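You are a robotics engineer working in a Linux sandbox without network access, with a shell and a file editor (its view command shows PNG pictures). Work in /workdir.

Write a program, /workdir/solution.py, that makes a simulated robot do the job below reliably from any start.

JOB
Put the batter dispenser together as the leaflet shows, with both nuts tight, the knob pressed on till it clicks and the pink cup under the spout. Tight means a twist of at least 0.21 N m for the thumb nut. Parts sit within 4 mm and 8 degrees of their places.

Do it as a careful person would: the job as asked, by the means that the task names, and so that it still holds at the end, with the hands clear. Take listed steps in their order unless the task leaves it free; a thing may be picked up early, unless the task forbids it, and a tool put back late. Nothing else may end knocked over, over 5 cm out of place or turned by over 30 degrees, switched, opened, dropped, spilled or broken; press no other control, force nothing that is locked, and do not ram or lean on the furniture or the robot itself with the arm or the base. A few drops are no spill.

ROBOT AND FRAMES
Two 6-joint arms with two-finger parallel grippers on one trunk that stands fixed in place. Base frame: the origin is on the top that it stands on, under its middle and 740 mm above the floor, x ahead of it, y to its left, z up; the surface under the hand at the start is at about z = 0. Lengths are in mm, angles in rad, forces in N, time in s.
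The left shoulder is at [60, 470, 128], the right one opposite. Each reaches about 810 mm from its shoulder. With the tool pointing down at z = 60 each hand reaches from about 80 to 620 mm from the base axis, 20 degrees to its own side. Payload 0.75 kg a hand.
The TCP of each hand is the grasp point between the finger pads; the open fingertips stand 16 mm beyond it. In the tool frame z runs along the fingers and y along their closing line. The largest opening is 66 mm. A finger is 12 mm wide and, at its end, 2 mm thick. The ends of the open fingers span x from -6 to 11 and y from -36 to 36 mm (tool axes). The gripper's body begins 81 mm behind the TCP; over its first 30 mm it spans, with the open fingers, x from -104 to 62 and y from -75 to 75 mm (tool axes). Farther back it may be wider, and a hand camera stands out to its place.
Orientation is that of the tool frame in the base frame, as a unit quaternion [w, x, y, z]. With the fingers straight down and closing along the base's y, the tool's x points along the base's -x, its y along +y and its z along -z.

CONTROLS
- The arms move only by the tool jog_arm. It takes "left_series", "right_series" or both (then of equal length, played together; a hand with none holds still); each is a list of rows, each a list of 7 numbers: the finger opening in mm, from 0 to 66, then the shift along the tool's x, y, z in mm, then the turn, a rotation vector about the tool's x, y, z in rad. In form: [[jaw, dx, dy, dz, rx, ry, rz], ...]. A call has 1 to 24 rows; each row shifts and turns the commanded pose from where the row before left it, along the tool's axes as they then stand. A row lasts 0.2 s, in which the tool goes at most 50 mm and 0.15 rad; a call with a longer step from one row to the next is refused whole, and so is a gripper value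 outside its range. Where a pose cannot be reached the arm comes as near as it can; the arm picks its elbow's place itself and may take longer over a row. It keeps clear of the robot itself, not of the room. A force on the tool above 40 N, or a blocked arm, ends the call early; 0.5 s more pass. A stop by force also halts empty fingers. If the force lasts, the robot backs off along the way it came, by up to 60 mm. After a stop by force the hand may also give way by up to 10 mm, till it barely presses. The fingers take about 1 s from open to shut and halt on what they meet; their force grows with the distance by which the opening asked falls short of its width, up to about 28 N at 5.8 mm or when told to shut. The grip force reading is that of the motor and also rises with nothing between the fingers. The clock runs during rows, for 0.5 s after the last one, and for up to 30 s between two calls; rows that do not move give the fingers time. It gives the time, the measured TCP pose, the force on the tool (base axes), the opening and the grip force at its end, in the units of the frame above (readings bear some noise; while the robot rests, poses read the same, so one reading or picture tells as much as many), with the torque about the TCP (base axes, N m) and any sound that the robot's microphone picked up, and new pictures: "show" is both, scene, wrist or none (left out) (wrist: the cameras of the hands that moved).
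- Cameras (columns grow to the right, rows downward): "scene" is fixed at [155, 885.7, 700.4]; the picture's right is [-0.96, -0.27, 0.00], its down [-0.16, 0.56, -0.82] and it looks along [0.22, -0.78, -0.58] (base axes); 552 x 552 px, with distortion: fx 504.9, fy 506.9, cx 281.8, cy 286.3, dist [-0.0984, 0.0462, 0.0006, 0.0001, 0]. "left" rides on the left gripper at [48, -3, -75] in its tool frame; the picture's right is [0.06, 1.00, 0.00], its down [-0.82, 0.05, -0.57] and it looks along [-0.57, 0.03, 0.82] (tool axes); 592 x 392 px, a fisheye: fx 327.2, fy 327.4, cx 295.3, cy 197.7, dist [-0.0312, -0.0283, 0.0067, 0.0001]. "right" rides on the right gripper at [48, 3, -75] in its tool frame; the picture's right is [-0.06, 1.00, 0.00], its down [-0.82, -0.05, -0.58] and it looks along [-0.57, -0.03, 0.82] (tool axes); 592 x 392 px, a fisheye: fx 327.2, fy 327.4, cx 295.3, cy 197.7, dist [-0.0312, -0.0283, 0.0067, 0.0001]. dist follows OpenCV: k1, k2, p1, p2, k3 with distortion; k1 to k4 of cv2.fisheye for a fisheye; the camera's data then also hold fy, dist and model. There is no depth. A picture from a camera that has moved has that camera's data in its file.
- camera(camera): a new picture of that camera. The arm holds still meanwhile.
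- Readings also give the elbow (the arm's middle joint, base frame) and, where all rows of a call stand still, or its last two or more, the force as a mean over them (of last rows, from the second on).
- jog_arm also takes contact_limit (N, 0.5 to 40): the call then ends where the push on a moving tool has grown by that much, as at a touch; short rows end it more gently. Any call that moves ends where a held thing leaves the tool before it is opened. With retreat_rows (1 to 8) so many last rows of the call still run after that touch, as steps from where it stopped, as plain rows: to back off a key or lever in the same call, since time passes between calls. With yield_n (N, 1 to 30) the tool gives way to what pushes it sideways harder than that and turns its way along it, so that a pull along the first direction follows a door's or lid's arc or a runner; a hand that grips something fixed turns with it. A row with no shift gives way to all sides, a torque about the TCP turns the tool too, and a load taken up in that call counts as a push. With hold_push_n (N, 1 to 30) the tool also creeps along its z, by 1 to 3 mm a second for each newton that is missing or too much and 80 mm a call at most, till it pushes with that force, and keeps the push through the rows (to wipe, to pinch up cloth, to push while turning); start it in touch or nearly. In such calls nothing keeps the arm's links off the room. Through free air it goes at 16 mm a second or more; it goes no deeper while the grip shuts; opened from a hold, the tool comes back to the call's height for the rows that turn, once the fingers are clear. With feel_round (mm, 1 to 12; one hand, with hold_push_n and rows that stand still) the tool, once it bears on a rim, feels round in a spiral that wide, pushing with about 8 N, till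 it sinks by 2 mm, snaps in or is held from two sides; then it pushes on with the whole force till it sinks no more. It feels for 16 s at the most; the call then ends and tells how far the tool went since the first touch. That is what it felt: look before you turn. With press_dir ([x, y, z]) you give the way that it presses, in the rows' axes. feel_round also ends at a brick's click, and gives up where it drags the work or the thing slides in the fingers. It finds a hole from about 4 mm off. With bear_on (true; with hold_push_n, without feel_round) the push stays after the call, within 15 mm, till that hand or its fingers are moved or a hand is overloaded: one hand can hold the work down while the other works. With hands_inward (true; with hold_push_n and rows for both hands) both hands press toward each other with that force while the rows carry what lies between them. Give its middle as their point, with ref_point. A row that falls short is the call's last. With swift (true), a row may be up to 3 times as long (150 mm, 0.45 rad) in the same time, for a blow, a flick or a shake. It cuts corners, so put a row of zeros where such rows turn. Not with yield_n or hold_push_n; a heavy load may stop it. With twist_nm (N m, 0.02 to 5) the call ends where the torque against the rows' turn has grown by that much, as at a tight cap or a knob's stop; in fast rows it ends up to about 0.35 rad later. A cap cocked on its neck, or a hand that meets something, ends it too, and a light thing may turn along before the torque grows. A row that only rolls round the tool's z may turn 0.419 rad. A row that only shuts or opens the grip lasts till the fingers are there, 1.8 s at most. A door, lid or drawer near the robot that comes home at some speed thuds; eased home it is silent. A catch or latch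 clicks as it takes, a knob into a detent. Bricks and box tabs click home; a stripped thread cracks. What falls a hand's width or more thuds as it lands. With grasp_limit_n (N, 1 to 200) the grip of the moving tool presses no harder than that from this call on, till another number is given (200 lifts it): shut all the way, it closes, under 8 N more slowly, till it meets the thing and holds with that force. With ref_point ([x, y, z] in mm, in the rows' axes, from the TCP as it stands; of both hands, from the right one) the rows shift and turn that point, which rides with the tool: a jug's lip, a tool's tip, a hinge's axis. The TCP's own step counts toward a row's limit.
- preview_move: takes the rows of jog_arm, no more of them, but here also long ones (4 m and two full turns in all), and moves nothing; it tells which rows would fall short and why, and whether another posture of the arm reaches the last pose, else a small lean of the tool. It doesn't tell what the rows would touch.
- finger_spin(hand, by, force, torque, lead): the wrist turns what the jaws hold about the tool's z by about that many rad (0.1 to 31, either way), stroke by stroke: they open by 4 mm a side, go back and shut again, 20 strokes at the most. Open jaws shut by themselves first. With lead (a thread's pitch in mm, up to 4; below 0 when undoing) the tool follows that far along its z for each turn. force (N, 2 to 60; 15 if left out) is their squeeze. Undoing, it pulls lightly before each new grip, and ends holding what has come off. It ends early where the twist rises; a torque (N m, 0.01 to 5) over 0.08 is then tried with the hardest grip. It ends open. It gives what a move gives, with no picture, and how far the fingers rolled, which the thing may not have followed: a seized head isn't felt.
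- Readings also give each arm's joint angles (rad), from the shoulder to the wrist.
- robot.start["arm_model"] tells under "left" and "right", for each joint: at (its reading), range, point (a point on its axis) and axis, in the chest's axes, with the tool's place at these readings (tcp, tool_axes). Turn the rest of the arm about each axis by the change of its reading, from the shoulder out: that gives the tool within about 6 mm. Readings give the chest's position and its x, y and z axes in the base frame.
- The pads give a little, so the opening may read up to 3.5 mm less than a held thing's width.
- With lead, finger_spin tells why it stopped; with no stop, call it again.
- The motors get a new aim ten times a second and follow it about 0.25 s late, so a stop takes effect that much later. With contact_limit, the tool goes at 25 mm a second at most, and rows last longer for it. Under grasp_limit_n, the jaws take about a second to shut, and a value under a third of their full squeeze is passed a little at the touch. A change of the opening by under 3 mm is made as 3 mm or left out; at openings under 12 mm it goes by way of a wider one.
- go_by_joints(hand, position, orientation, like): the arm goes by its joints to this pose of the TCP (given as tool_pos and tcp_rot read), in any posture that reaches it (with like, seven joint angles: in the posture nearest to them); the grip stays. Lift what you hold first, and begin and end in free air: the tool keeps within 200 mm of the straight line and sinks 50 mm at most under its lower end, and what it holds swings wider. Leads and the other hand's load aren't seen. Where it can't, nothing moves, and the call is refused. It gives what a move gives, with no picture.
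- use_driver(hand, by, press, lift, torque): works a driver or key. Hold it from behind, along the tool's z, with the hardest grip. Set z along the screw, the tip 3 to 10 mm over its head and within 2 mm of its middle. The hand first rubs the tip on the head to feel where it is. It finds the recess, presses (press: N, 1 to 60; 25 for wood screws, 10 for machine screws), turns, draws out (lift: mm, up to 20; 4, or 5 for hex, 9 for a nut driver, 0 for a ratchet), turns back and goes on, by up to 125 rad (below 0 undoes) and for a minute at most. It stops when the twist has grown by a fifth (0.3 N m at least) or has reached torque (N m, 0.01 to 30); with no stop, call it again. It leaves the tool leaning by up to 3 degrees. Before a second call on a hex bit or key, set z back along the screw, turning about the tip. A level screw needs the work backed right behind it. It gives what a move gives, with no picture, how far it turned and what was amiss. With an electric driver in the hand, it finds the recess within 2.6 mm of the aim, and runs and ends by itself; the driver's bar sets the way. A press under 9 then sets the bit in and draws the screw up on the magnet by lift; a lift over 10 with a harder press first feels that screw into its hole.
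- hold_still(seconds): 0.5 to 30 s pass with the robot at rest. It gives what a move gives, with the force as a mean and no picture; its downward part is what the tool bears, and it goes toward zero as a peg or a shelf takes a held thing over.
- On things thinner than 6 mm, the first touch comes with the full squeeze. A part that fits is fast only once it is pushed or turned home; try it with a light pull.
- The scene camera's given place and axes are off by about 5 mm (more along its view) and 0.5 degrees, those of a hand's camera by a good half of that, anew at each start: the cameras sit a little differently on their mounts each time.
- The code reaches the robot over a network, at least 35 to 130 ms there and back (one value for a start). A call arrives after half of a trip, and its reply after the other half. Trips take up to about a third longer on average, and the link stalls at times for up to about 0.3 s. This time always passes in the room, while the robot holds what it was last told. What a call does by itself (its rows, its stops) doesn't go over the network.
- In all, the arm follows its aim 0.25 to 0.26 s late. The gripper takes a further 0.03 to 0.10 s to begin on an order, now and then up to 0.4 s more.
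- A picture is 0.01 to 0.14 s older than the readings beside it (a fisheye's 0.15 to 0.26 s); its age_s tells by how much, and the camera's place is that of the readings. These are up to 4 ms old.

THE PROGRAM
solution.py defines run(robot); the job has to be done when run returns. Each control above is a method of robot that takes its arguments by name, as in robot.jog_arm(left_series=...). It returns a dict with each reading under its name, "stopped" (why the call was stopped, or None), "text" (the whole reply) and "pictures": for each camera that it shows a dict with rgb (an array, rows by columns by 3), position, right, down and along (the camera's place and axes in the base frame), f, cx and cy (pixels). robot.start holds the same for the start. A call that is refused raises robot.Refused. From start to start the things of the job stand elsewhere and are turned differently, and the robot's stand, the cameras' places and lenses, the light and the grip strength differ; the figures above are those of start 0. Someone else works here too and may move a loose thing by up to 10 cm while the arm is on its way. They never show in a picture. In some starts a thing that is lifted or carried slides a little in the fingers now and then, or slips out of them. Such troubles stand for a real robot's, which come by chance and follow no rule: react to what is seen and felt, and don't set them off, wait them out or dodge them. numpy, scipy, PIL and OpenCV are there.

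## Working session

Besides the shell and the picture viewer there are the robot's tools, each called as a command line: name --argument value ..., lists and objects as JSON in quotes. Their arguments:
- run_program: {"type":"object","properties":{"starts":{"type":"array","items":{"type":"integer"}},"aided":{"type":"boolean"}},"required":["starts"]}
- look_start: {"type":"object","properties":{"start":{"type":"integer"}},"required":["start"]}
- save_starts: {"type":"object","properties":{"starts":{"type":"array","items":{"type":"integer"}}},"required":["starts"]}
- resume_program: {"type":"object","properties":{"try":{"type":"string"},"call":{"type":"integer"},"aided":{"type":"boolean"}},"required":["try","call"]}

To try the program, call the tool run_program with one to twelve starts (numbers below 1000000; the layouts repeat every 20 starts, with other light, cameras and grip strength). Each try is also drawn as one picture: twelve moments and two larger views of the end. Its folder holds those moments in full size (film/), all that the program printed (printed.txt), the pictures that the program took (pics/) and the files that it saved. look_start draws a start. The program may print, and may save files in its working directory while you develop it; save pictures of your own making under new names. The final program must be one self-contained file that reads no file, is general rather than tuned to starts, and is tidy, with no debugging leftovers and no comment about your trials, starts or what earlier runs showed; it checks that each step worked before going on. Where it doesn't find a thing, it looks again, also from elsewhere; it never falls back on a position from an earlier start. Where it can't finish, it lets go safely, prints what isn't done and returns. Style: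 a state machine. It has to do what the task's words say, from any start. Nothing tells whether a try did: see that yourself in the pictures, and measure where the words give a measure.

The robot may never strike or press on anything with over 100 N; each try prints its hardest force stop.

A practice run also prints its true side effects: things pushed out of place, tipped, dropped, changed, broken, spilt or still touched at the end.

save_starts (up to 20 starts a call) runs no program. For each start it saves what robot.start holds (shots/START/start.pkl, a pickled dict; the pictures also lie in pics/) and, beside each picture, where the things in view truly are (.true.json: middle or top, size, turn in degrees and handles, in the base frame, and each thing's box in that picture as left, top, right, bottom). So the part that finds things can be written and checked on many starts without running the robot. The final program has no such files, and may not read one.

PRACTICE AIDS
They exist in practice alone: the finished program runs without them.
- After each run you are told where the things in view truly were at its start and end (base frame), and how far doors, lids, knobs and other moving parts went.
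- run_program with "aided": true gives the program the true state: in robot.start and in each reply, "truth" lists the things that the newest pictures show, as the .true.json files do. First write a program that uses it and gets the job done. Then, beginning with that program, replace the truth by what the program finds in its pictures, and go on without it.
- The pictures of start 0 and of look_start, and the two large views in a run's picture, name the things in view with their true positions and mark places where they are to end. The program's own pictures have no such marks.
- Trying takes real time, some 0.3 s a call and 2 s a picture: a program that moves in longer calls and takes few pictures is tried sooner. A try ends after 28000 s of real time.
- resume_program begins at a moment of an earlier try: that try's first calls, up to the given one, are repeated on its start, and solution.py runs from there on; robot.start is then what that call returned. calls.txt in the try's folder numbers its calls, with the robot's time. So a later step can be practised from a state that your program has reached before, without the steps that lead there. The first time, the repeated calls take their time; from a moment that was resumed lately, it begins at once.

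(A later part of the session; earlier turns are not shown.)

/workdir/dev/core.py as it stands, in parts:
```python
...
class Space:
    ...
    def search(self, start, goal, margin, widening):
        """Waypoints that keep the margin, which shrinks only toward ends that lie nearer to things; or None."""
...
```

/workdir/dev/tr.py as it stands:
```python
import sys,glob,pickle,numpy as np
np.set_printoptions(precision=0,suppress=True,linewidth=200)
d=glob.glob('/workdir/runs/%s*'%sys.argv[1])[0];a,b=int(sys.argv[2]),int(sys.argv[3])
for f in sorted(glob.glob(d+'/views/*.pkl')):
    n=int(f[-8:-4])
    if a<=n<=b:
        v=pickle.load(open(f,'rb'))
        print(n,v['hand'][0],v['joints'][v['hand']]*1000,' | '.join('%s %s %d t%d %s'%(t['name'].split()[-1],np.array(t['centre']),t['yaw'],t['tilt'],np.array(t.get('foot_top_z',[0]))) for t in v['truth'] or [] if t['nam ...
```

```bash
cd /workdir; sed -n 254,400p runs/038_start170/log.txt | cut -c1-200; python3 dev/tr.py 038_start170 295 440 nut | cut -c1-220 | head -70
```

```text
 279  470 STATE assess the second nut tight
 279  470 STATE choose_grasp the second nut tight
 279  470 plan right 0.20 pitch 0 None
 279  470 STATE pick the second nut tight
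 282  474    follow nut 5 0.59 146 [59.]
 282  474    follow nut 24 0.6 146 [60.]
 288  478    follow nut 5 0.53 171 [53.]
 288  478    follow nut 24 0.54 171 [54.]
 293  481    grip opening 30.8
 295  483    follow nut 5 0.73 131 [73.]
 295  483    follow nut 24 0.69 132 [69.]
 295  483    in hand [-0.9  0.4 18.6] [  68.3 -166.3   -0.4] deg
 295  483 STATE approach the second nut tight
 299  490    follow nut 5 0.57 174 [57. 60. 82. 92. 89. 91.]
 299  491    follow nut 24 0.61 171 [58. 70. 82. 92. 90. 93.]
 299  491    in hand [-0.2  0.4 17.9] [  68.  -165.5   -1.3] deg
 300  493    lined up [-0.4  0.4 -0.8] [-0.2  0.2  0.3] deg
 302  495    follow nut 5 0.61 171 [56. 77. 84. 94. 93. 93.]
 302  495    follow nut 24 0.64 170 [60. 74. 84. 93. 93. 93.]
 302  495    in hand [ 0.2  0.6 17.4] [  67.9 -165.3   -1.9] deg
 305  498    lined up [ 0.5  0.1 -0.3] [ 0.5 -0.2 -0.3] deg
 305  498 STATE insert the second nut tight
 305  498      lower h 7.7 push -0.5 off [0. 0.] [-1.6 -5.9 -2.6]
 306  499      lower h 6.0 push -0.0 off [-0.3  1.4] [-2.5 -6.3 -2.2]
 307  500      lower h 5.8 push 2.8 off [-0.2  1.4] [-0.1  1.5 10.8]
 308  502      lower h 5.1 push 5.6 off [-1.6  0.9] [ 0.3  3.3 14.4]
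 309  504      lower h 4.4 push 8.4 off [-2.6  0.5] [-0.9  5.6 16.4]
 310  512   <jog_arm> stopped in row 6 (right hand): it sank and bears again, or is held from two sides; the commanded pose is now the measured one the right tool went since the first touch: [0.4, -4.
 312  515    follow nut 5 0.27 169 [24. 34. 40. 24. 14. 25.]
 312  515    follow nut 24 0.44 169 [33. 82. 20. 23. 20. 16.]
 312  516 TROUBLE the nut has slipped 
 312  516 STATE recover the second nut tight
 314  520   <jog_arm> None heard: thud
 314  520 STATE survey the second nut tight
 342  552    board [372.6  30.1  -0. ] [0.  0.  0.4] deg (np.float64(0.798811013767209), 3196)
 342  555    follow stand 5 0.83 2070 [ 91.  76.  98.  93.  86.  89.  81.  78.  82.  70.  74.  80.  63.  75.  57.   0.  82.  70.  46.  82.   0.  67.  62.  53.  96.  98.  95.  97.  99.  93.  76.  93.  
  68.  92.   0.   0.   0.   0.   0.   0.   0.  89.  82.  87.  85.  89.  83.  71.  76.  84.  84.  73.  77.]
 342  556       nut bonus 0.07 support 0.69 239 [261.  -88.   13.2] tilt 24
 342  557       nut bonus 0.07 support 0.71 230 [262.  -87.4  12.3] tilt 25
 342  557       nut bonus 0.07 support 0.65 241 [262.1 -88.5  12.5] tilt 16
 342  557       nut bonus 0.07 support 0.69 403 [261.7 -89.6  19.8] tilt 178
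 342  557       nut bonus 0.06 support 0.69 400 [261.7 -89.6  19.9] tilt 178
 342  557 STATE next_step the second nut tight
 342  557 STATE search_guide the second nut tight
 352  571       nut bonus 0.00 support 0.23 231 [240.2 -43.4 190.2] tilt 3
 352  571       nut bonus 0.00 support 0.21 236 [239.6 -44.5 191.2] tilt 3
 352  571       nut bonus 0.00 support 0.13 247 [238.9 -44.5 196.5] tilt 3
 352  571       nut bonus 0.00 support 0.16 249 [238.5 -43.7 200.9] tilt 2
 352  571       nut bonus 0.00 support 0.18 251 [238.3 -43.3 205.8] tilt 1
 352  571       nut bonus 0.00 support 0.20 254 [238.4 -43.1 208.8] tilt 1
 352  572       nut bonus -1.00 support 0.51 220 [262.1 -88.8  12.6] tilt 20
 352  572 STATE next_step the second nut tight
 357  578       nut bonus 0.00 support 0.63 162 [261.8 -89.8  13.5] tilt 6
 357  578       nut bonus 0.00 support 0.70 245 [262.  -90.3  19.9] tilt 178
 357  578       nut bonus 0.00 support 0.80 164 [262.  -90.1  13.9] tilt 2
 357  578       nut bonus 0.00 support 0.60 145 [261.6 -89.9  12.3] tilt 24
 357  578       nut bonus 0.00 support 0.41 186 [268.8 -88.6  20.8] tilt 51
 357  578       nut bonus 0.00 support 0.69 245 [262.  -90.3  19.9] tilt 179
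 357  579       nut bonus 0.00 support 0.60 163 [261.6 -89.8  13.3] tilt 7
 357  579 STATE assess the second nut tight
 357  579 STATE choose_grasp the second nut tight
 357  581 plan right 2.02 pitch 30 [398.  -45.   11.9]
 357  581 STATE pick the second nut tight
 359  584    follow nut 5 0.54 123 [54.]
 359  584    follow nut 24 0.66 123 [66.]
 364  587    follow nut 5 0.63 105 [63.]
 364  587    follow nut 24 0.64 105 [64.]
 369  590    grip opening 30.4
 371  592    follow nut 5 0.59 117 [59.]
 371  592    follow nut 24 0.65 110 [65.]
 371  592    in hand [-6.8  1.1 21.3] [167.5  21.5  43.4] deg
 371  592 STATE put_by the second nut tight
 373  595    follow nut 5 0.57 110 [57. 74.]
 373  595    follow nut 24 0.59 108 [59. 74.]
 375  597      lower h 3.7 push -0.0 off [-0.8 -0.1] [-1.6 -1.7  0.5]
 376  598      lower h 1.2 push -0.5 off [0.7 1.1] [-4.4 -4.3 -0.3]
 377  598      lower h -0.9 push -0.3 off [1.  1.3] [-2.2 -2.9  0.6]
 378  599      lower h -1.7 push 2.0 off [2.  1.6] [-0.1  0.4  1.5]
 379  600      lower h -3.9 push 0.7 off [1.8 1.4] [-3.4 -3.9  2.1]
 381  603 STATE next_step the second nut tight
 387  612       nut bonus 0.00 support 0.70 215 [399.7 -42.6  13.8] tilt 1
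 387  613       nut bonus 0.00 support 0.66 314 [399.8 -42.5  19.8] tilt 179
 387  613       nut bonus 0.00 support 0.71 216 [399.7 -42.6  13.7] tilt 1
 387  613       nut bonus 0.00 support 0.35 216 [406.5 -40.8  27.6] tilt 35
 387  613       nut bonus 0.00 support 0.70 215 [399.7 -42.6  13.7] tilt 1
 387  613       nut bonus 0.00 support 0.68 315 [399.8 -42.6  19.9] tilt 179
 387  613       nut bonus 0.00 support 0.70 215 [399.7 -42.6  13.8] tilt 1
 387  613 STATE assess the second nut tight
 387  613 STATE choose_grasp the second nut tight
 387  613 plan right 0.51 pitch 0 None
 387  613 STATE pick the second nut tight
 390  618    follow nut 5 0.6 133 [60.]
 390  618    follow nut 24 0.6 133 [60.]
 393  620    follow nut 5 0.6 161 [60.]
 393  620    follow nut 24 0.58 161 [58.]
 402  627    grip opening 30.4
 404  628    follow nut 5 0.63 128 [63.]
 404  628    follow nut 24 0.65 129 [65.]
 404  628    in hand [ 0.5  0.6 25.9] [  -0.2 -178.7    0.5] deg
 404  628 STATE approach the second nut tight
 408  636    follow nut 5 0.54 173 [69. 13. 78. 87. 88. 98.]
 408  637    follow nut 24 0.67 166 [67. 68. 79. 88. 88. 98.]
 408  637    in hand [ 2.8  0.8 23.2] [  -0.3 -175.4   -0.4] deg
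 410  639    lined up [ 0.9  0.3 -1.6] [ 0.1 -0.1 -0.1] deg
 412  642    follow nut 5 0.66 162 [66. 65. 87. 86. 93. 98.]
 412  642    follow nut 24 0.68 161 [68. 67. 87. 85. 93. 98.]
 412  642    in hand [ 2.9  0.7 23.1] [  -0.3 -175.    -0.3] deg
 418  648    lined up [ 0.4  0.2 -0.2] [ 0.1 -0.2 -0.4] deg
 418  648 STATE insert the second nut tight
 418  648      lower h 7.8 push -0.0 off [-0.  0.] [-1.2 -5.7 -2.1]
 419  649      lower h 7.1 push 1.9 off [0.  0.9] [-1.3 -2.2  0.2]
 420  650      lower h 2.7 push 0.5 off [-0.1  0.5] [0.1 1.4 1.5]
 421  650      lower h 1.4 push 2.2 off [-0.1  0.6] [-1.5 -1.2  4.3]
 422  652      lower h 1.4 push 5.1 off [-0.1  0.6] [ 0.   1.1 10.4]
 424  655    follow nut 5 0.79 156 [77. 86. 91. 90. 96. 98.]
 424  655    in hand [ 3.2  0.7 22.8] [  -0.2 -174.5    0.1] deg
 424  655    seating [0.9 8.5 1.1]
 424  655 STATE start_nut the second nut tight
 425  660      lower h 0.0 push 5.0 off [0. 0.] [-0.4 -0.4 10.4]
 425  660 STATE stroke the second nut tight
 426  664    stroke 2.8 twist 0.09 height 6.4 [ 2.5 -0.8 11.7]
 426  664 STATE regrip the second nut tight
 433  670    follow stand 5 0.79 404 [77. 97. 95. 93. 22. 10.]
 433  670 TROUBLE the nut is not seen on its stud 
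 433  670 STATE recover the second nut tight
 435  671 STATE survey the second nut tight
 459  700    board [372.7  29.8  -0. ] [0.  0.  0.4] deg (np.float64(0.8343904157857647), 2838)
 459  702    follow stand 5 0.88 2104 [ 88.  95.  87.  99.  86.  83.  86.  82. 100.  84.  72.  57.  83.   0.  55.  58.  77.  71.   0.  44.  92.  85.  97.   0.  95.  96.  94.  95.   0.  79.  80.  78.  
   0.  82.  90.  90.  84.  87.  75.  86.  78.  87.  78.]
 459  703       nut bonus 0.02 support 0.44 143 [615.1  52.1  15.4] tilt 55
 459  704       nut bonus 0.02 support 0.25 126 [625.3  63.4  26.5] tilt 71
 459  704       nut bonus 0.02 support 0.30 117 [629.3  57.7  14.8] tilt 65
 459  704       nut bonus 0.02 support 0.61 41 [ 160.8 -318.4   11.9] tilt 39
 459  704       nut bonus 0.02 support 0.48 91 [648.5  58.7  22.9] tilt 57
 459  704 STATE next_step the second nut tight
 459  704 STATE search_guide the second nut tight
 468  719       nut bonus 0.00 support 0.26 230 [239.2 -44.4 190.2] tilt 5
 468  720       nut bonus 0.00 support 0.25 236 [240.1 -44.6 193. ] tilt 2
 468  720       nut bonus 0.00 support 0.28 244 [240.5 -42.8 195.9] tilt 2
 468  720       nut bonus 0.00 support 0.23 252 [237.2 -44.5 199.2] tilt 4
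 468  720       nut bonus 0.00 support 0.29 254 [239.2 -42.4 204.3] tilt 3
 468  720       nut bonus 0.00 support 0.28 255 [238.2 -43.1 209.4] tilt 1
 468  720       nut bonus -1.00 support 0.00 255 [ 161.3 -318.2   12.5] tilt 40
 468  720 TROUBLE the nut is not in sight 
 468  720 STATE recover the second nut tight
 468  720 STATE survey the second nut tight
 495  751    board [372.6  30.6  -0.1] [ 0.  -0.   0.4] deg (np.float64(0.8084652862362972), 3284)
295 r [ 879.  735.  982.   19. 1490.  109.] nut [261. 143. 188.] -31 t0 [180. 197.] | nut [391. -52.  59.] 124 t0 [50. 67.]
298 r [1154.  363. 1071.   15. 1753.  -18.] nut [261. 143. 188.] -31 t0 [180. 197.] | nut [234. -47. 220.] 147 t1 [212. 229.]
299 l [1663.   15. 1741. -714. 1047. 1315.] nut [261. 143. 188.] -31 t0 [180. 197.] | nut [234. -47. 220.] 147 t1 [212. 229.]
301 r [1155.  353. 1126.   24. 1695.   -1.] nut [261. 143. 188.] -31 t0 [180. 197.] | nut [233. -45. 208.] 146 t2 [199. 217.]
302 l [1664.   15. 1739. -714. 1047. 1315.] nut [261. 143. 188.] -31 t0 [180. 197.] | nut [233. -45. 208.] 146 t2 [199. 217.]
311 r [1147.  346. 1196.   40. 1647.   10.] nut [246. 138. 192.] -31 t5 [182. 202.] | nut [232. -49. 192.] 148 t17 [178. 205.]
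312 l [1665.   19. 1733. -715. 1046. 1314.] nut [246. 138. 192.] -31 t5 [182. 202.] | nut [232. -49. 192.] 148 t17 [178. 205.]
318 l [  482.  -605.  1897.    22.  1857. -1009.] nut [260. 143. 188.] -31 t0 [180. 197.] | nut [255. -91.  21.] -36 t180 [12. 29.]
320 l [1265.  -46. 1421.   18. 1785.  820.] nut [260. 143. 188.] -31 t0 [180. 197.] | nut [255. -91.  21.] -36 t180 [12. 29.]
322 l [ 915.  373.  840.   34. 1942. -222.] nut [260. 143. 188.] -31 t0 [180. 197.] | nut [255. -91.  21.] -36 t180 [12. 29.]
324 l [ 731. -152. 1533.   27. 1769.  986.] nut [260. 143. 188.] -31 t0 [180. 197.] | nut [255. -91.  21.] -36 t180 [12. 29.]
326 l [ 485.  157. 1171.   38. 1831. -303.] nut [260. 143. 188.] -31 t0 [180. 197.] | nut [255. -91.  21.] -36 t180 [12. 29.]
328 l [  151.   232.  1064.    31.  1863. -1417.] nut [260. 143. 188.] -31 t0 [180. 197.] | nut [255. -91.  21.] -36 t180 [12. 29.]
331 r [  459.  -591.  1892.    17.  1889. -1092.] nut [260. 143. 188.] -31 t0 [180. 197.] | nut [255. -91.  21.] -36 t180 [12. 29.]
333 r [1248.  -54. 1421.    5. 1823.  733.] nut [260. 143. 188.] -31 t0 [180. 197.] | nut [255. -91.  21.] -36 t180 [12. 29.]
335 r [ 913.  388.  832.   18. 1975. -297.] nut [260. 143. 188.] -31 t0 [180. 197.] | nut [255. -91.  21.] -36 t180 [12. 29.]
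337 r [ 712. -136. 1517.   31. 1811.  900.] nut [260. 143. 188.] -31 t0 [180. 197.] | nut [255. -91.  21.] -36 t180 [12. 29.]
339 r [ 481.  177. 1146.   18. 1878. -375.] nut [260. 143. 188.] -31 t0 [180. 197.] | nut [255. -91.  21.] -36 t180 [12. 29.]
341 r [  156.   249.  1041.    23.  1908. -1487.] nut [260. 143. 188.] -31 t0 [180. 197.] | nut [255. -91.  21.] -36 t180 [12. 29.]
345 r [  828.   584.  1068.   131.  1646. -2321.] nut [260. 143. 188.] -31 t0 [180. 197.] | nut [255. -91.  21.] -36 t180 [12. 29.]
348 r [1414.    6. 1933. -179. 1155. 1140.] nut [260. 143. 188.] -31 t0 [180. 197.] | nut [255. -91.  21.] -36 t180 [12. 29.]
350 r [1241. -183. 1798.  -67. 1187.  221.] nut [260. 143. 188.] -31 t0 [180. 197.] | nut [255. -91.  21.] -36 t180 [12. 29.]
352 r [  801.   271.  1240.   430.  1702. -1606.] nut [260. 143. 188.] -31 t0 [180. 197.] | nut [255. -91.  21.] -36 t180 [12. 29.]
354 r [  802.   598.  1058.   146.  1657. -2335.] nut [260. 143. 188.] -31 t0 [180. 197.] | nut [255. -91.  21.] -36 t180 [12. 29.]
357 r [1380.  -18. 1954. -164. 1151. 1115.] nut [260. 143. 188.] -31 t0 [180. 197.] | nut [255. -91.  21.] -36 t180 [12. 29.]
359 r [ 962.   33. 2223.  518.  452. 2367.] nut [260. 143. 188.] -31 t0 [180. 197.] | nut [255. -91.  21.] -36 t180 [12. 29.]
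364 r [ 963.  103. 2215.  605.  396. 2263.] nut [260. 143. 188.] -31 t0 [180. 197.] | nut [255. -91.  21.] -36 t180 [12. 29.]
371 r [ 970.   91. 2137.  465.  475. 2423.] nut [260. 143. 188.] -31 t0 [180. 197.] | nut [259. -93.  60.] -37 t180 [52. 69.]
373 r [ 783.  442. 1567.  432.  777. 2380.] nut [260. 143. 188.] -31 t0 [180. 197.] | nut [392. -45.  65.] -39 t177 [56. 74.]
384 r [ 831.  246. 1878.  157.  670. -314.] nut [260. 143. 188.] -31 t0 [180. 197.] | nut [393. -44.  21.] -39 t180 [12. 29.]
387 r [  850.   910.   556.   -35.  1649. -2616.] nut [260. 143. 188.] -31 t0 [180. 197.] | nut [393. -44.  21.] -39 t180 [12. 29.]
390 r [ 890.  728.  960.    4. 1484.  938.] nut [260. 143. 188.] -31 t0 [180. 197.] | nut [393. -44.  21.] -39 t180 [12. 29.]
393 r [ 890.  752. 1005.    6. 1419.  934.] nut [260. 143. 188.] -31 t0 [180. 197.] | nut [393. -44.  21.] -39 t180 [12. 29.]
404 r [ 891.  755.  946.   -1. 1487.  941.] nut [260. 143. 188.] -31 t0 [180. 197.] | nut [393. -44.  57.] -39 t180 [49. 66.]
407 r [1158.  330. 1065.    5. 1749.    8.] nut [260. 143. 188.] -31 t0 [180. 197.] | nut [233. -50. 236.] 40 t178 [227. 245.]
408 l [1724.  -37. 1520. -448. 1393. 1122.] nut [260. 143. 188.] -31 t0 [180. 197.] | nut [233. -50. 236.] 40 t178 [227. 245.]
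411 r [1154.  307. 1180.   22. 1619.    3.] nut [260. 143. 188.] -31 t0 [180. 197.] | nut [234. -44. 212.] 41 t176 [202. 222.]
412 l [1724.  -36. 1517. -449. 1392. 1122.] nut [260. 143. 188.] -31 t0 [180. 197.] | nut [234. -44. 212.] 41 t176 [202. 222.]
423 r [1156.  309. 1212.   22. 1592.   11.] nut [260. 142. 189.] -31 t0 [180. 197.] | nut [234. -44. 202.] 40 t177 [192. 211.]
424 l [1726.  -32. 1513. -450. 1390. 1123.] nut [260. 142. 189.] -31 t0 [180. 197.] | nut [234. -44. 202.] 40 t177 [192. 211.]
431 r [1163.  370. 1122.   13. 1701.   17.] nut [260. 143. 188.] -31 t0 [180. 197.] | nut [242. -40. 197.] -117 t139 [177. 217.]
433 r [ 1163.   370.  1123.    13.  1698. -2779.] nut [260. 143. 188.] -31 t0 [180. 197.] | nut [242. -40. 197.] -117 t139 [177. 217.]
439 l [1311. -145. 1523.    7. 1775.  666.] nut [260. 143. 188.] -31 t0 [180. 197.] | nut [242. -40. 197.] -117 t139 [177. 217.]
```

```bash
cd /workdir; grep -h "^ 310" runs/038_start170/log.txt; cat > /tmp/ins.py <<'E'
import glob,re,sys
for f in sorted(glob.glob('/workdir/runs/03[2-9]_*/log.txt')+glob.glob('/workdir/runs/04*/log.txt')):
    L=open(f).read().split('\n')
    for i,l in enumerate(L):
        if 'STATE insert' in l and any(k in l for k in sys.argv[1:]):
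            j=i+1
            while j<len(L) and 'STATE' not in L[j]: j+=1
            blk=L[i:j+1]
            low=[re.search(r'lower h (\S+) push (\S+) off (\[.*?\])',x) for x in blk]
            low=[m for m in low if m]
            feel=[x for x in blk if 'first touch' in x or 'jog_arm' in x]
            seat=[x for x in blk if 'seating' in x]
            tr=[x for x in blk if 'TROUBLE' in x]
            lined=L[i-1].split('lined up')[-1].split(']')[0]
            print(f.split('/')[-2],l.split()[0],l.split('insert')[1][5:15],lined+']','|',' '.join('%s/%s%s'%(m[1],m[2],m[3].replace(' ',',').replace(',,',',')) for m in low[1:4]),'| FEEL '+feel[0][-60:] if feel else '', seat[0].split('seating')[1] if seat else '', tr[0][10:] if tr else '')
E
python3 /tmp/ins.py nut | cut -c1-260 | grep -c . ; python3 /tmp/ins.py nut | cut -c1-260 | grep "FEEL\|TROUBLE"; grep -n "first touch" runs/038_start170/calls.txt | head -3; sed -n 305,312p runs/038_start170/calls.txt | cut -c1-600
```

```text
 310  512   <jog_arm> stopped in row 6 (right hand): it sank and bears again, or is held from two sides; the commanded pose is now the measured one the right tool went since the first touch: [0.4, -4.2, -9.3] | stopped in row 6 (right hand): it sank and bears again, or is held from two sides; the commanded pose is now the measured one
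69
034_start104 436 second nut  miss 0.50 [-0.5 -0.  -0. ] | 7.1/0.5[0.5,1.3] 6.8/3.5[0.5,1.3] 6.7/6.8[0.4,1.,] | FEEL d from two sides; the commanded pose is now the measured one  [0.7 7.5 0.8] 
036_start121 385 first nut   miss 0.49 [0.4 0.2 0.6] | 6.5/0.8[,0.,-0.] 6.2/4.2[-0.1,0.,] 5.8/7.2[-0.5,-0.,] | FEEL d from two sides; the commanded pose is now the measured one  [0.4 7.3 0.6] 
036_start122 328 first nut   miss 0.50 [ 0.1 -0.4 -0.7] | 6.3/1.3[-0.1,-0.7] 6.2/4.4[,0.,-0.7] 6.2/7.9[,0.,-0.7] | FEEL d from two sides; the commanded pose is now the measured one  [0.3 7.  2. ] 
036_start127 410 second nut  miss 0.46 [ 0.4 -0.3 -0. ] | 6.6/-1.4[-0.4,1.3] 6.3/2.7[-0.4,1.2] 6.3/6.2[-0.5,1.,] | FEEL d from two sides; the commanded pose is now the measured one  [1.  7.7 0.7] 
036_start128 545 second nut  miss 0.58 [-0.6 -0.2  0.1] | 6.5/1.8[,0.2,-0.1] 6.3/5.1[,0.3,-0.1] 6.3/8.7[,0.3,-0.3] | FEEL d from two sides; the commanded pose is now the measured one  [0.9 7.6 0.4] 
036_start129 286 first nut   miss 0.42 [0.1 0.  1. ] | 7.8/0.7[1.5,0.2] 7.1/3.2[,1.4,-0.1] 7.0/6.6[,1.2,-0.1] | FEEL d from two sides; the commanded pose is now the measured one  [0.8 7.6 1.4] 
036_start139 435 first nut   miss 0.51 [-0.3  0.4 -0.5] | 6.9/2.7[-0.2,-0.,] 6.8/6.3[-0.1,-0.2] 6.8/9.7[-0.1,-0.2] | FEEL d from two sides; the commanded pose is now the measured one  [1.6 8.1 3.6] 
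036_start139 648 second nut  miss 0.35 [-0.1  0.3  0.3] | 7.2/0.3[0.2,0.8] 6.3/2.6[-0.,,0.5] 6.3/6.1[-0.1,0.2] | FEEL d from two sides; the commanded pose is now the measured one  [1.7 7.3 0.5] 
037_start140 441 second nut  [-0.2  0.2  0.8] | 8.3/0.7[0.1,0.8] 7.0/2.5[-0.1,0.7] 6.9/5.9[-0.2,0.5] | FEEL d from two sides; the commanded pose is now the measured one  [0.7 7.2 0.3] 
037_start143 246 first nut   [-0.1  0.3 -0.3] | 7.2/1.4[,0.4,-0.2] 7.0/4.4[,0.4,-0.1] 6.4/7.6[-0.3,-0.2] | FEEL d from two sides; the commanded pose is now the measured one  [0.8 7.6 1. ] 
037_start144 448 second nut  [-0.2 -0.4 -0.4] | 6.8/1.4[-0.5,0.6] 5.4/3.3[-0.5,0.6] 5.4/6.2[-0.3,0.8] | FEEL d from two sides; the commanded pose is now the measured one  [0.5 6.8 1.2] 
037_start145 347 second nut  [ 0.3 -0.3 -0.8] | 6.6/2.2[-0.3,0.6] 6.4/5.2[-0.,,0.7] 6.4/8.6[-0.,,0.4] | FEEL d from two sides; the commanded pose is now the measured one  [0.8 7.4 0.8] 
037_start146 322 first nut   [-0.  -0.6  0.2] | 6.9/-0.0[,0.1,-0.2] 6.9/3.1[,0.2,-0.4] 6.8/6.2[,0.3,-0.5] | FEEL d from two sides; the commanded pose is now the measured one  [0.8 7.2 0.4] 
037_start150 160 first nut   [ 0.4  0.1 -0.2] | 6.4/2.4[,0.1,-0.,] 6.3/5.7[,0.1,-0.1] 6.3/8.9[,0.2,-0.2] | FEEL d from two sides; the commanded pose is now the measured one  [1.3 8.  1.4] 
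037_start150 340 first nut   [ 0.7 -0.1  1.4] |  | FEEL the left tool went since the first touch: [-9.2, -2.9, -0.3]  [ 9.6 17.1  3.3] TROUBLE the nut does not go on
037_start150 365 first nut   [ 0.1 -0.1  1.7] |  | FEEL  the left tool went since the first touch: [-1.4, -0.2, 0.1]  [ 2.1 17.4  3.9] TROUBLE the nut does not go on
037_start150 388 first nut   [ 0.1 -0.2  1.4] | 9.4/7.9[,0.,-0.1] | FEEL e the left tool went since the first touch: [0.1, -0.4, 0.1]  [ 0.5 17.2  1.3] TROUBLE the nut does not go on
037_start150 413 first nut   [-0.2  0.9  2.4] |  | FEEL  the left tool went since the first touch: [-0.4, -0.9, 0.3]  [ 1.  17.6  4.2] TROUBLE the nut does not go on
037_start150 490 first nut   [-0.5 -0.1  1.8] |  | FEEL  the left tool went since the first touch: [-1.2, 0.3, -0.2]  [ 0.6 17.   3.3] TROUBLE the nut does not go on
037_start151 148 first nut   [0.3 0.1 0.7] | 5.7/1.9[-0.5,-0.3] 5.4/5.0[-0.6,-0.1] 5.1/8.3[-0.7,0.3] | FEEL d from two sides; the commanded pose is now the measured one  [0.7 7.3 0.5] 
037_start151 315 first nut   [ 0.5 -0.6  2. ] |  | FEEL  the left tool went since the first touch: [-8.9, 0.6, -0.2]  [ 9.1 17.4  3.3] TROUBLE the nut does not go on
037_start151 339 first nut   [-0.4 -0.   1.5] |  | FEEL ne the left tool went since the first touch: [7.5, 8.9, 0.2]  [10.7 17.1  3.1] TROUBLE the nut does not go on
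037_start151 363 first nut   [ 0.5 -0.   2.9] |  | FEEL e the left tool went since the first touch: [8.0, 2.6, -0.6]  [ 9.4 17.5  3.5] TROUBLE the nut does not go on
037_start151 388 first nut   [0.4 0.  2. ] |  | FEEL the left tool went since the first touch: [-8.4, -4.1, -0.3]  [10.8 17.3  3.4] TROUBLE the nut does not go on
037_start151 477 first nut   [ 0.6 -0.2  1.7] |  | FEEL ch: [0.6, -0.2, -0.4] | stops so far: 1, the hardest at 45 N  [ 1.8 17.4  3.5] TROUBLE the nut does not go on
038_start170 305 second nut  [ 0.5  0.1 -0.3] | 6.0/-0.0[-0.3,1.4] 5.8/2.8[-0.2,1.4] 5.1/5.6[-1.6,0.9] | FEEL d from two sides; the commanded pose is now the measured one  TROUBLE the nut has slipped 
038_start174 156 first nut   [-0.1 -0.3 -0.9] | 6.3/1.4[,0.7,-0.6] 5.9/4.5[,0.9,-1.,] 5.9/7.9[,0.8,-1.,] | FEEL d from two sides; the commanded pose is now the measured one  [1.1 7.1 1. ] 
038_start174 323 second nut  [-0.5  0.1  0.2] | 6.7/0.7[0.4,0.7] 6.5/3.6[0.2,0.7] 5.9/6.5[0.7,1.2] | FEEL d from two sides; the commanded pose is now the measured one  [1.7 8.2 4. ] 
038_start178 319 second nut  [-0.1  0.6  0.3] | 6.9/1.7[-0.1,0.6] 6.8/4.8[0.1,0.5] 6.6/8.1[0.,0.5] | FEEL d from two sides; the commanded pose is now the measured one  [0.5 7.3 0.9] 
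305 561.1 s jog_arm
306 562.5 s jog_arm
307 563.9 s jog_arm
308 565.3 s jog_arm
309 566.6 s jog_arm
310 575.9 s jog_arm
311 576.0 s camera
312 576.1 s camera
```

```bash
cd /workdir; cat src/78_finder.py src/70_hand.py
```

```text
# ----------------------------------------------------------------------------- finding

def table_grid(step):
    xs, ys = np.arange(60, 760, step), np.arange(-560, 560, step)
    return np.stack(np.meshgrid(xs, ys, [0.0], indexing="ij"), -1)[:, :, 0]


def colour_share(masks, colour, points):
    """In what share of the views, each within its mask, a point has the colour; near views count for more."""
    hits, total = np.zeros(points.shape[:-1]), np.zeros(points.shape[:-1])
    for view, mask in masks.items():
        pixels = view.project(points)
        weight = sample(mask, pixels) * (250 / norm(points - view.eye).clip(250)) ** 2
        hits += weight * sample(view.tints[colour], pixels) / 255
        total += weight
    return hits / (total + 0.15)


def attitudes(part):
    """The rotations in which a part is looked for."""
    if part.name == "leaflet":
        return [turn(Z * yaw * DEG) @ turn(Y * LEAFLET_LEAN) for yaw in range(-30, 31, 5)]
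    if part.name in ("stand", "yoke"):
        return [turn(Z * yaw * DEG) for yaw in range(0, 180, 5)]
    tilts = dict(funnel=(0, 66, 75, 180), rod=(0, 84, 96), spring=(0, 90), lid=(0, 17, 150, 180)).get(part.name, (0, 22, 48, 75, 100, 135, 180))
    return [turn(Z * heading) @ turn(Y * tilt * DEG) for tilt in tilts
            for heading in np.linspace(0, 2 * np.pi, 1 + int((14 + part.reach / 4) * np.sin(tilt * DEG)), endpoint=False)]


class Finder:
    """Finds parts by their colour, then by their outline, in several views at once."""

    def __init__(self, world, board):
        self.world, self.board, self.dice = world, board, np.random.default_rng(0)

    def find_board(self, views):
        """Finds the board as wood on green, and calibrates the arms on it."""
        grid, masks, options = table_grid(8), {view: view.free for view in views}, []
        wood = (colour_share(masks, "wood", grid) - colour_share(masks, "green", grid)).astype(np.float32)
        offsets = np.stack(np.meshgrid(*[np.arange(-480, 481, 8)] * 2, [0], indexing="ij"), -1)[:, :, 0]
        for yaw in np.arange(-45, 46, 2) * DEG:
            beyond = (abs(offsets @ turn(Z * yaw))[..., :2] - BOARD_HALF).max(-1)
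            merit = cv2.filter2D(wood, -1, -np.sign(beyond) * (abs(beyond) < 48), borderType=cv2.BORDER_CONSTANT)
            options.append((merit.max(), pose(grid.reshape(-1, 3)[merit.argmax()], turn(Z * yaw))))
        saved = self.world.snapshot()
        self.world.put(self.board, max(options, key=lambda option: option[0])[1], spread(15, 0.2, 0.0005, 0.04))
        self.world.fit(views, [self.board], (24, 16, 10, 6, 4, 3, 2, 1.5, 1))
        log("   board", describe(self.board.frame), self.world.support(views, self.board))
        if self.world.support(views, self.board)[0] < SEEN:
            self.world.lose(self.board)
            self.world.restore(saved, views)
        return self.board.frame is not None

    def floor(self, points):
        """The height of what a thing at these points would lie on."""
        height = BOARD_TOP * (abs(local(self.board.frame, points)[..., :2]) < BOARD_HALF).all(-1)
        for part in self.world.parts:
            if part.name == "stand":
                on_plate = (abs(local(part.frame, points)[..., :2]) < PLATE_HALF).all(-1)
                height = np.where(on_plate, part.frame[2, 3] + PLATE_TOP, height)
        return height

    def unexplained(self, view, colour):
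        """The mask of a view without the known things that might have this colour."""
        mask, clouds = view.free.copy(), list(FIXTURES)
        for part in self.world.parts:
            if colour in ("steel", "glint", "black", "pale") or COLOURS.get(part.name) in (colour, "pink") or part.name == "leaflet":
                flat = part is self.board or (part.name == "stand" and colour != "steel")
                clouds += [place(part.pose_at(view.joints), solid.skin(8)) for solid in part.solids[flat:]]
        for cloud in clouds:
            cloud = cloud[local(view.pose, cloud)[:, 2] > 0]
            if len(cloud) > 2:
                cv2.fillConvexPoly(mask, cv2.convexHull(view.project(cloud).round().astype(np.int32)), 0)
        return cv2.erode(mask, np.ones((7, 7), np.uint8))

    def spots(self, views, part, count):
        """Places on the table that have the part's colour and that nothing known explains."""
        step = np.clip(part.reach / 8, 3, 8)
        grid = table_grid(step)
        heights = dict(leaflet=(50,), stand=(22,), funnel=(45, 100), rod=(8, 39), spring=(7, 14)).get(part.name, (part.middle[2],))
        masks, merit = {view: self.unexplained(view, COLOURS[part.name]) for view in views}, 0
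        x, y, _ = local(self.board.frame, grid).transpose(2, 0, 1)
        for height in heights:
            share = colour_share(masks, COLOURS[part.name], grid + Z * (self.floor(grid)[..., None] + height)) * (x < 330) * (abs(y) < 430)
            blur = min(part.reach, 100 if part.name != "rod" else 12) / 3 / step
            merit = np.maximum(merit, cv2.GaussianBlur(share, (0, 0), blur) - 0.5 * cv2.GaussianBlur(share, (0, 0), 3 * blur))
        peaks = (merit == cv2.dilate(merit, np.ones((7, 7), np.uint8))) & (merit > max(0.04, 0.3 * merit.max()))
        return sorted(zip(merit[peaks], grid[peaks]), key=lambda peak: -peak[0])[:count]

    def merits(self, views, part, frame, motions, blur):
        """How well the part's outline matches, to about blur mm, after each of some small motions (4 x 4) of the frame."""
        edges, total = 0, 1e-6
        for view in views:
            points, tangents = part.outline(frame, view.eye, max(part.reach / 12, 3) / 300)
            if len(points) > 8:
                zoom = max(np.round(800 / norm(view.eye - points.mean(0))) / 2, 1)
                pixels = view.project(points @ motions[:, :3, :3].transpose(0, 2, 1) + motions[:, None, :3, 3])
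                edges += view.agreement(pixels, view.normals(points, tangents)[1], blur * zoom, part.glints()).sum(1) * zoom ** 0.5
                total += 0.7 * sample(view.free, pixels).sum(1) + 0.3 * len(points)
        return edges / total + np.zeros(len(motions))

    def scatter(self, pivot, doubt, count):
        """Random small motions along and about the axes of a pivot; the first one is none."""
        steps = self.dice.normal(0, doubt, (count, 6)) * (np.arange(count) > 0)[:, None]
        motions = np.tile(np.eye(4), (count, 1, 1))
        motions[:, :3, :3], motions[:, :3, 3] = Rotation.from_rotvec(steps[:, 3:]).as_matrix(), steps[:, :3]
        return pivot @ motions @ inverse(pivot)

    def polish(self, views, part, frame, doubt):
        """Climbs to the nearest pose that matches well: (merit, frame)."""
        for blur, share in ((3, 1.0), (2, 0.6), (1.5, 0.4), (1, 0.25), (1, 0.15)):
            motions = self.scatter(pose(place(frame, part.middle)), share * doubt, 120)
            merits = self.merits(views, part, frame, motions, blur)
            frame = motions[merits.argmax()] @ frame
        return merits.max(), frame

    def find_coils(self, view, part, tilt):
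        """Finds the wire of a held spring, whose many edges would mislead a plain fit; returns its support."""
        tool, options, fits = part.holder.tool(view.joints[part.holder]), [], []
        for phase in np.arange(12) * np.pi / 6:
            part.held_solids, frame = coil_solids(phase), tool @ part.frame
            for share, count in ((1, 1500), (0.2, 300)):
                motions = self.scatter(tool @ pose(part.centre()), share * np.array([2.5, 0.2, 2.5, 0.005, tilt, 0.005]), count)
                merits = self.merits([view], part, frame, motions, 0.12)
                frame = motions[merits.argmax()] @ frame
            options.append((merits.max(), part.held_solids, inverse(tool) @ frame))
        for _, solids, frame in sorted(options, key=lambda option: -option[0])[:6]:
            saved, part.held_solids = self.world.snapshot(), solids
            self.world.put(part, frame, spread(2, 2, 0.03, 0.03), part.holder)
            self.world.fit([view], [part], (2, 1.5, 1, 1))
            fits.append((self.world.support([view], part)[0], self.world.snapshot()))
            self.world.restore(saved, [view])
        log("   coils", np.array([fit[0] for fit in fits]) * 100)
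        support, snapshot = max(fits, key=lambda fit: fit[0])
        self.world.restore(snapshot, [view])
        return support

    def poses_at(self, views, part, spot):
        """The likeliest poses of a part that lies near a spot: (merit, frame) each."""
        centre = spot + Z * (self.floor(spot) + min(part.middle[2], 50))
        views = [view for view in views if sample(view.free, view.project(centre[None]))[0] > 0] or views
        views = sorted(views, key=lambda view: norm(view.eye - centre))[:5]
        reach = dict(leaflet=160, funnel=40, rod=90, stand=75, yoke=40).get(part.name, 8)
        steps = np.linspace(-reach, reach, int(np.sqrt(reach) * 1.1) * 2 + 1)
        motions = np.array([pose((x, y, 0)) for x in steps for y in steps])
        found = []
        for rotation in attitudes(part):
            frame = pose(spot - rotation @ part.middle, rotation)
            skin = place(frame, part.skin)
            frame[2, 3] += (self.floor(skin) - skin[:, 2]).max()
            for rise in dict(yoke=(0, 12), stand=(0, -6)).get(part.name, (0,)):
                merits = self.merits(views, part, shifted(frame, rise * Z), motions, 3 if reach > 8 else 1.5)
                found.append((merits.max() + 0.03 * (abs(rotation[2, 2]) > 0.99), shifted(motions[merits.argmax()] @ frame, rise * Z)))
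        doubt = spread(steps[1] - steps[0], 3, 0, 0) + np.r_[0, 0, 0, np.full(3, min(5 / part.reach, 0.2))]
        found = sorted(found, key=lambda option: -option[0])
        return [self.polish(views, part, frame, doubt) for _, frame in found[:4]] + [option for option in found[:8] if abs(option[1][2, 2]) > 0.99][:1]

    def choose(self, views, part, guesses, searches=()):
        """Enters the part at the best of some (bonus, frame) guesses; returns its support, 0 if none fits."""
        fits, tilt = [], min(4 / part.reach, 0.15)
        for bonus, frame in guesses:
            saved = self.world.snapshot()
            self.world.put(part, frame, spread(3, 3, tilt, tilt))
            self.world.fit(views, [part], (2.5, 2, 1.5, 1, 1), searches)
            support, count = self.world.support(views, part)
            log("     ", part.name, "bonus %.2f support %.2f" % (bonus, support), count, place(part.frame, part.middle), "tilt %.0f" % (lean(part.frame) / DEG))
            if support > SEEN and count > 20:
                fits.append((support + bonus, support, self.world.snapshot()))
            self.world.restore(saved, views)
            self.world.lose(part)
        if not fits:
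            return 0.0
        _, support, snapshot = max(fits, key=lambda fit: fit[0])
        self.world.restore(snapshot, views)
        return support

    def find(self, views, part):
        """Enters the part where the views of the whole table show it; tells whether they do."""
        self.world.lose(part)
        found = []
        for tint, spot in self.spots(views, part, 3):
            if tint ** 2 * 0.3 > max([score for score, _ in found], default=0):
                found += [(merit * tint ** 2 / 2, frame) for merit, frame in self.poses_at(views, part, spot)]
        return self.choose(views, part, [guess for guess in sorted(found, key=lambda guess: -guess[0])[:5] if guess[0] > 0.015]) > 0

    def refind(self, views, part):
        """Enters the part anew from close views of the place where it was; tells whether they show it."""
        before, saved = part.frame, self.world.snapshot()
        if self.choose(views, part, [(0, before)], (10, 4)) < CLEARLY_SEEN:
            self.world.restore(saved, views)
            guesses = self.poses_at(views, part, part.centre() * [1, 1, 0])
            self.choose(views, part, [(0, frame) for _, frame in guesses] + [(0, before)], (4,))
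        return part.frame is not None
# -------------------------------------------------------------------------- the hands

SAG, SHOULDER_LAG = np.array([0, 46, 19, 100, 70, 0]) * 1e-3, 0.072
PLAY, PLAY_UNDER_LOAD = np.array([2, 4.6, 2, 3, 3, 4]) * 1e-3, np.array([0, 31, 10, 0, 0, 0]) * 1e-3
LEVERS, LEVEL_FIRST = np.array([450, 500, 400, 150, 220, 110.0]), np.array([1, 1, 0.4])


class Trouble(Exception):
    """A step did not work out and has to be tried anew."""


def travel(a, b):
    return norm((b - a) * LEVERS)


class Hand(Arm):
    """An arm with soft joints, whose command has to lead it by their sag and dead band."""

    def __init__(self, name, side):
        super().__init__(side)
        self.name, self.jaw, self.last_gape, self.drift = name, WIDEST, WIDEST, np.zeros(6)
        self.joints = self.command = self.opening = self.force = self.twist = None
        self.home = self.postures(pose((290, 380 * side, 330), facing(-0.37 * side, 0.2)))[0]

    def note(self, reply):
        angles = np.delete(reply[self.name + "_joint angles"], 2)
        rotation = Rotation.from_quat(np.roll(reply[self.name + "_tcp_rot"], -1)).as_matrix()
        self.joints = self.read_posture(angles, reply[self.name + "_tool_pos"], rotation, (0.1, 0.002))
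        self.opening, self.force = reply[self.name + "_opening"], np.array(reply[self.name + "_wrist_force"])
        self.twist = -rotation[:, 2] @ reply[self.name + "_ft_torque"]

    def now(self):
        return self.tool(self.joints)

    def shoulder(self):
        return self.base[:3, 3]

    def friction(self, joints):
        """Sag and half the dead band of each joint."""
        weight = place(self.tool(joints, False), -120 * Z)
        load = self.jacobian(joints, False).T @ np.r_[Z, np.cross(weight, Z)] / 1000
        return SAG * load, PLAY + PLAY_UNDER_LOAD * abs(load)

    def slack(self):
        """Where each command lies in its joint's dead band."""
        return self.command - self.joints - self.friction(self.joints)[0] - self.drift

    def strain(self, point):
        """How far the command of a point of the tool lies beyond what the dead bands explain."""
        slack, play = self.slack(), self.friction(self.joints)[1]
        motion = self.jacobian(self.joints) @ (slack - np.clip(slack, -play, play))
        return motion[:3] + np.cross(motion[3:], place(self.now(), point))

    def spare_lift(self):
        """How much higher the hand may be told to go before its shoulder lags too far."""
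        return (SHOULDER_LAG + self.command[1] - self.joints[1]) * norm((self.now()[:3, 3] - self.shoulder())[:2])

    def commands(self, path):
        """Two commands for each posture: one takes up the dead band, the next one moves."""
        out, command, here = [], self.command, self.joints
        for goal in path:
            sense = np.sign(goal - here) * (abs(goal - here) > 2e-4)
            (sag, play), (next_sag, next_play) = self.friction(here), self.friction(goal)
            ready = command + sense * np.maximum(0.8 * play - sense * (command - here - sag - self.drift), 0)
            command = ready + goal - here + next_sag - sag + sense * (next_play - play)
            out, here = out + [ready, command], goal
        return out

    def learn(self, step, before, free):
        """A joint that has just moved has its command at the edge of its dead band, or beyond it if something held the hand back."""
        sense, free = np.sign(step), free or (self.joints - before) @ (step * LEVERS ** 2) > 0.75 * norm(step * LEVERS) ** 2
        beyond = sense * self.slack() - self.friction(self.joints)[1]
        self.drift += np.clip(sense * (self.joints - before) / 0.009, 0, 0.85) * sense * (beyond if free else beyond.clip(max=0))

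    def recall_command(self):
        """A large drift after a free move is no friction: the robot's command is not where it was taken to be."""
        if norm(self.drift * LEVERS) > 25:
            self.command, self.drift = self.command - self.drift, np.zeros(6)

    def rows(self, commands):
        frames = self.tool(commands, False)
        steps = np.linalg.inv(frames[:-1]) @ frames[1:]
        return np.c_[np.full(len(steps), self.jaw), steps[:, :3, 3], turn_of(steps[:, :3, :3])]

    def path_through(self, tools):
        """Postures through some tool poses, which may lie a trifle beyond the stretched arm."""
        path = [self.joints]
        for tool in tools:
            stretch = place(tool, -TOOL * Z) - self.shoulder()
            path.append(self.posture_near(shifted(tool, -np.clip(norm(stretch) - STRETCHED, 0, 10) * unit(stretch)), path[-1]))
            if path[-1] is None or abs(path[-1] - path[-2]).max() > 1.2:
                raise Trouble("a pose is out of reach")
        return path[1:]

    def correction(self, tool, point, tilt, ease=0.3):
        """The posture that puts a point of the tool in its place. The wrist rests while the tilt is fine, the elbow
        while the point misses by less than ease without it, and no joint turns back through its dead band for a trifle."""
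        if norm(turn_of(tool[:3, :3] @ self.now()[:3, :3].T)) > tilt:
            return self.path_through([tool])[0]
        at, slope = place(self.now(), point), self.jacobian(self.joints)[:, :3]
        slope, miss = slope[:3] - skew(at) @ slope[3:], place(tool, point) - at
        step = np.r_[np.linalg.lstsq(slope[:, :2], miss, rcond=None)[0], 0]
        if norm(miss - slope @ step) > ease:
            step = np.linalg.solve(slope, miss)
        trifling = (norm(slope.T * LEVEL_FIRST) * abs(step) < 0.3) & (step * self.slack()[:3] < 0)
        return self.joints + np.r_[step * ~trifling, 0, 0, 0]


class Rig:
    """Moves the hands and takes the pictures."""

    def __init__(self, robot, world):
        self.robot, self.world, self.clicks = robot, world, 0
        self.hands = self.left, self.right = Hand("left", 1), Hand("right", -1)
        self.note(robot.start)
        for hand in self.hands:
            hand.command = hand.joints
            world.enter(hand, hand.SPREAD)

    def other(self, hand):
        return self.right if hand is self.left else self.left

    def note(self, reply):
        for hand in self.hands:
            hand.note(reply)

    def jog(self, series, **options):
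        try:
            reply = self.robot.jog_arm(**{hand.name + "_series": np.asarray(rows).tolist() for hand, rows in series.items()}, **options)
        except self.robot.Refused as refusal:
            raise Trouble("a move was refused: %s" % refusal) from None
        self.note(reply)
        self.clicks += any(line.startswith("heard") and ("snap" in line or "click" in line) for line in reply["text"].splitlines())
        return reply

    def postures(self):
        return {hand: hand.joints for hand in self.hands}

    def openings(self):
        return {hand: hand.opening for hand in self.hands}

    def picture(self, hand):
        picture = self.robot.camera(camera=hand.name)["pictures"][hand.name]
        tool = camera_pose(picture) @ inverse(hand.nominal_mount)
        hand.joints = hand.read_posture(hand.joints, tool[:3, 3], tool[:3, :3], (0.05, 0.0001))
        self.world.loosen(hand, hand.UNREST)
        return View(picture, hand, self.postures(), self.openings())

    def play(self, tracks, stride=35.0, rest=1, **options):
        """Runs the hands' commands through their tracks of joint commands, in step with each other."""
        dense = {hand: [hand.command] for hand in tracks}
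        for goals in zip(*tracks.values()):
            lines = {hand: np.linspace(dense[hand][-1], goal, 9) for hand, goal in zip(tracks, goals)}
            rows = np.vstack([hand.rows(commands) for hand, commands in lines.items()])
            count = int(8.5 * max(norm(rows[:, 1:4]).max() / stride, norm(rows[:, 4:]).max() / 0.12)) + 1
            for hand, commands in lines.items():
                dense[hand].extend(np.linspace(commands[0], commands[-1], count + 1)[1:])
        dense = {hand: np.array(commands + commands[-1:] * rest) for hand, commands in dense.items()}
        for first in range(0, max(map(len, dense.values())) - 1, 24):
            parts = {hand: commands[first:first + 25] for hand, commands in dense.items()}
            reply = self.jog({hand: hand.rows(part) for hand, part in parts.items()}, **options)
            for hand, part in parts.items():
                hand.command = hand.posture_near(hand.tool(part[-1], False), hand.joints, False, -1)
            if reply["stopped"] or any(travel(hand.command, hand.joints) > 120 for hand in tracks):
                self.resync(*tracks)
                raise Trouble("a move was stopped: %s" % reply["stopped"])

    def resync(self, *hands):
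        for hand in hands:
            hand.command, hand.drift = hand.joints, np.zeros(6)

    def move(self, paths, stride=35.0, free=True):
        """Takes the hands along their paths of postures, which have the same length."""
        before = {hand: ([hand.joints] + list(path))[-2] for hand, path in paths.items()}
        self.play({hand: hand.commands(path) for hand, path in paths.items()}, stride, 1 if stride > 14 else 2)
        for hand, path in paths.items():
            hand.learn(path[-1] - before[hand], before[hand], free)

    def settle(self, hand, tool, point=0 * Z, tolerance=0.8, tilt=0.02, tries=8):
        """Creeps up on a near pose; returns the distance that is left."""
        for left in range(tries, -1, -1):
            miss = norm((place(tool, point) - place(hand.now(), point)) * LEVEL_FIRST)
            leaning = norm(turn_of(tool[:3, :3] @ hand.now()[:3, :3].T)) > tilt
            if not left or (miss < tolerance and not leaning):
                return miss
            self.move({hand: [hand.correction(tool, point, tilt if left > tries // 2 else 3 * tilt)]}, 12)

    def glide(self, hand, tool, stride=15.0):
        """Goes straight to a near pose."""
        start = hand.now()
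        count = int(norm(tool[:3, 3] - start[:3, 3]) / 40) + 1
        self.move({hand: hand.path_through(blend(start, tool, (i + 1) / count) for i in range(count))}, stride)

    def relax(self, *hands):
        """Sets each command to the middle of its dead band, so that the hands give way evenly."""
        self.play({hand: [hand.command - hand.slack()] for hand in hands}, 12)

    def roll(self, hand, angle):
        """Turns the last joint alone, clockwise as the hand sees it."""
        count = int(abs(angle) / 0.35) + 1
        reply = self.jog({hand: [[hand.jaw, 0, 0, 0, 0, 0, angle / count]] * count + [[hand.jaw, 0, 0, 0, 0, 0, 0]] * 2})
        hand.command = hand.command - np.eye(6)[5] * hand.side * angle
        if reply["stopped"]:
            self.resync(hand)
            raise Trouble("a turn was stopped: %s" % reply["stopped"])

    def push(self, hand, force, rows, **options):
        """Presses straight down with a force while so many rows pass."""
        down = -hand.now()[2, :3]
        self.jog({hand: [[hand.jaw, 0, 0, 0, 0, 0, 0]] * rows}, hold_push_n=force, press_dir=down.tolist(), **options)
        self.resync(hand)

    def set_jaws(self, hands, opening, force=200):
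        for hand in hands:
            hand.jaw, hand.last_gape = opening, hand.jaw or hand.last_gape
        self.play({hand: [hand.command] for hand in hands}, rest=6 if force < 20 else 4, grasp_limit_n=force)
```

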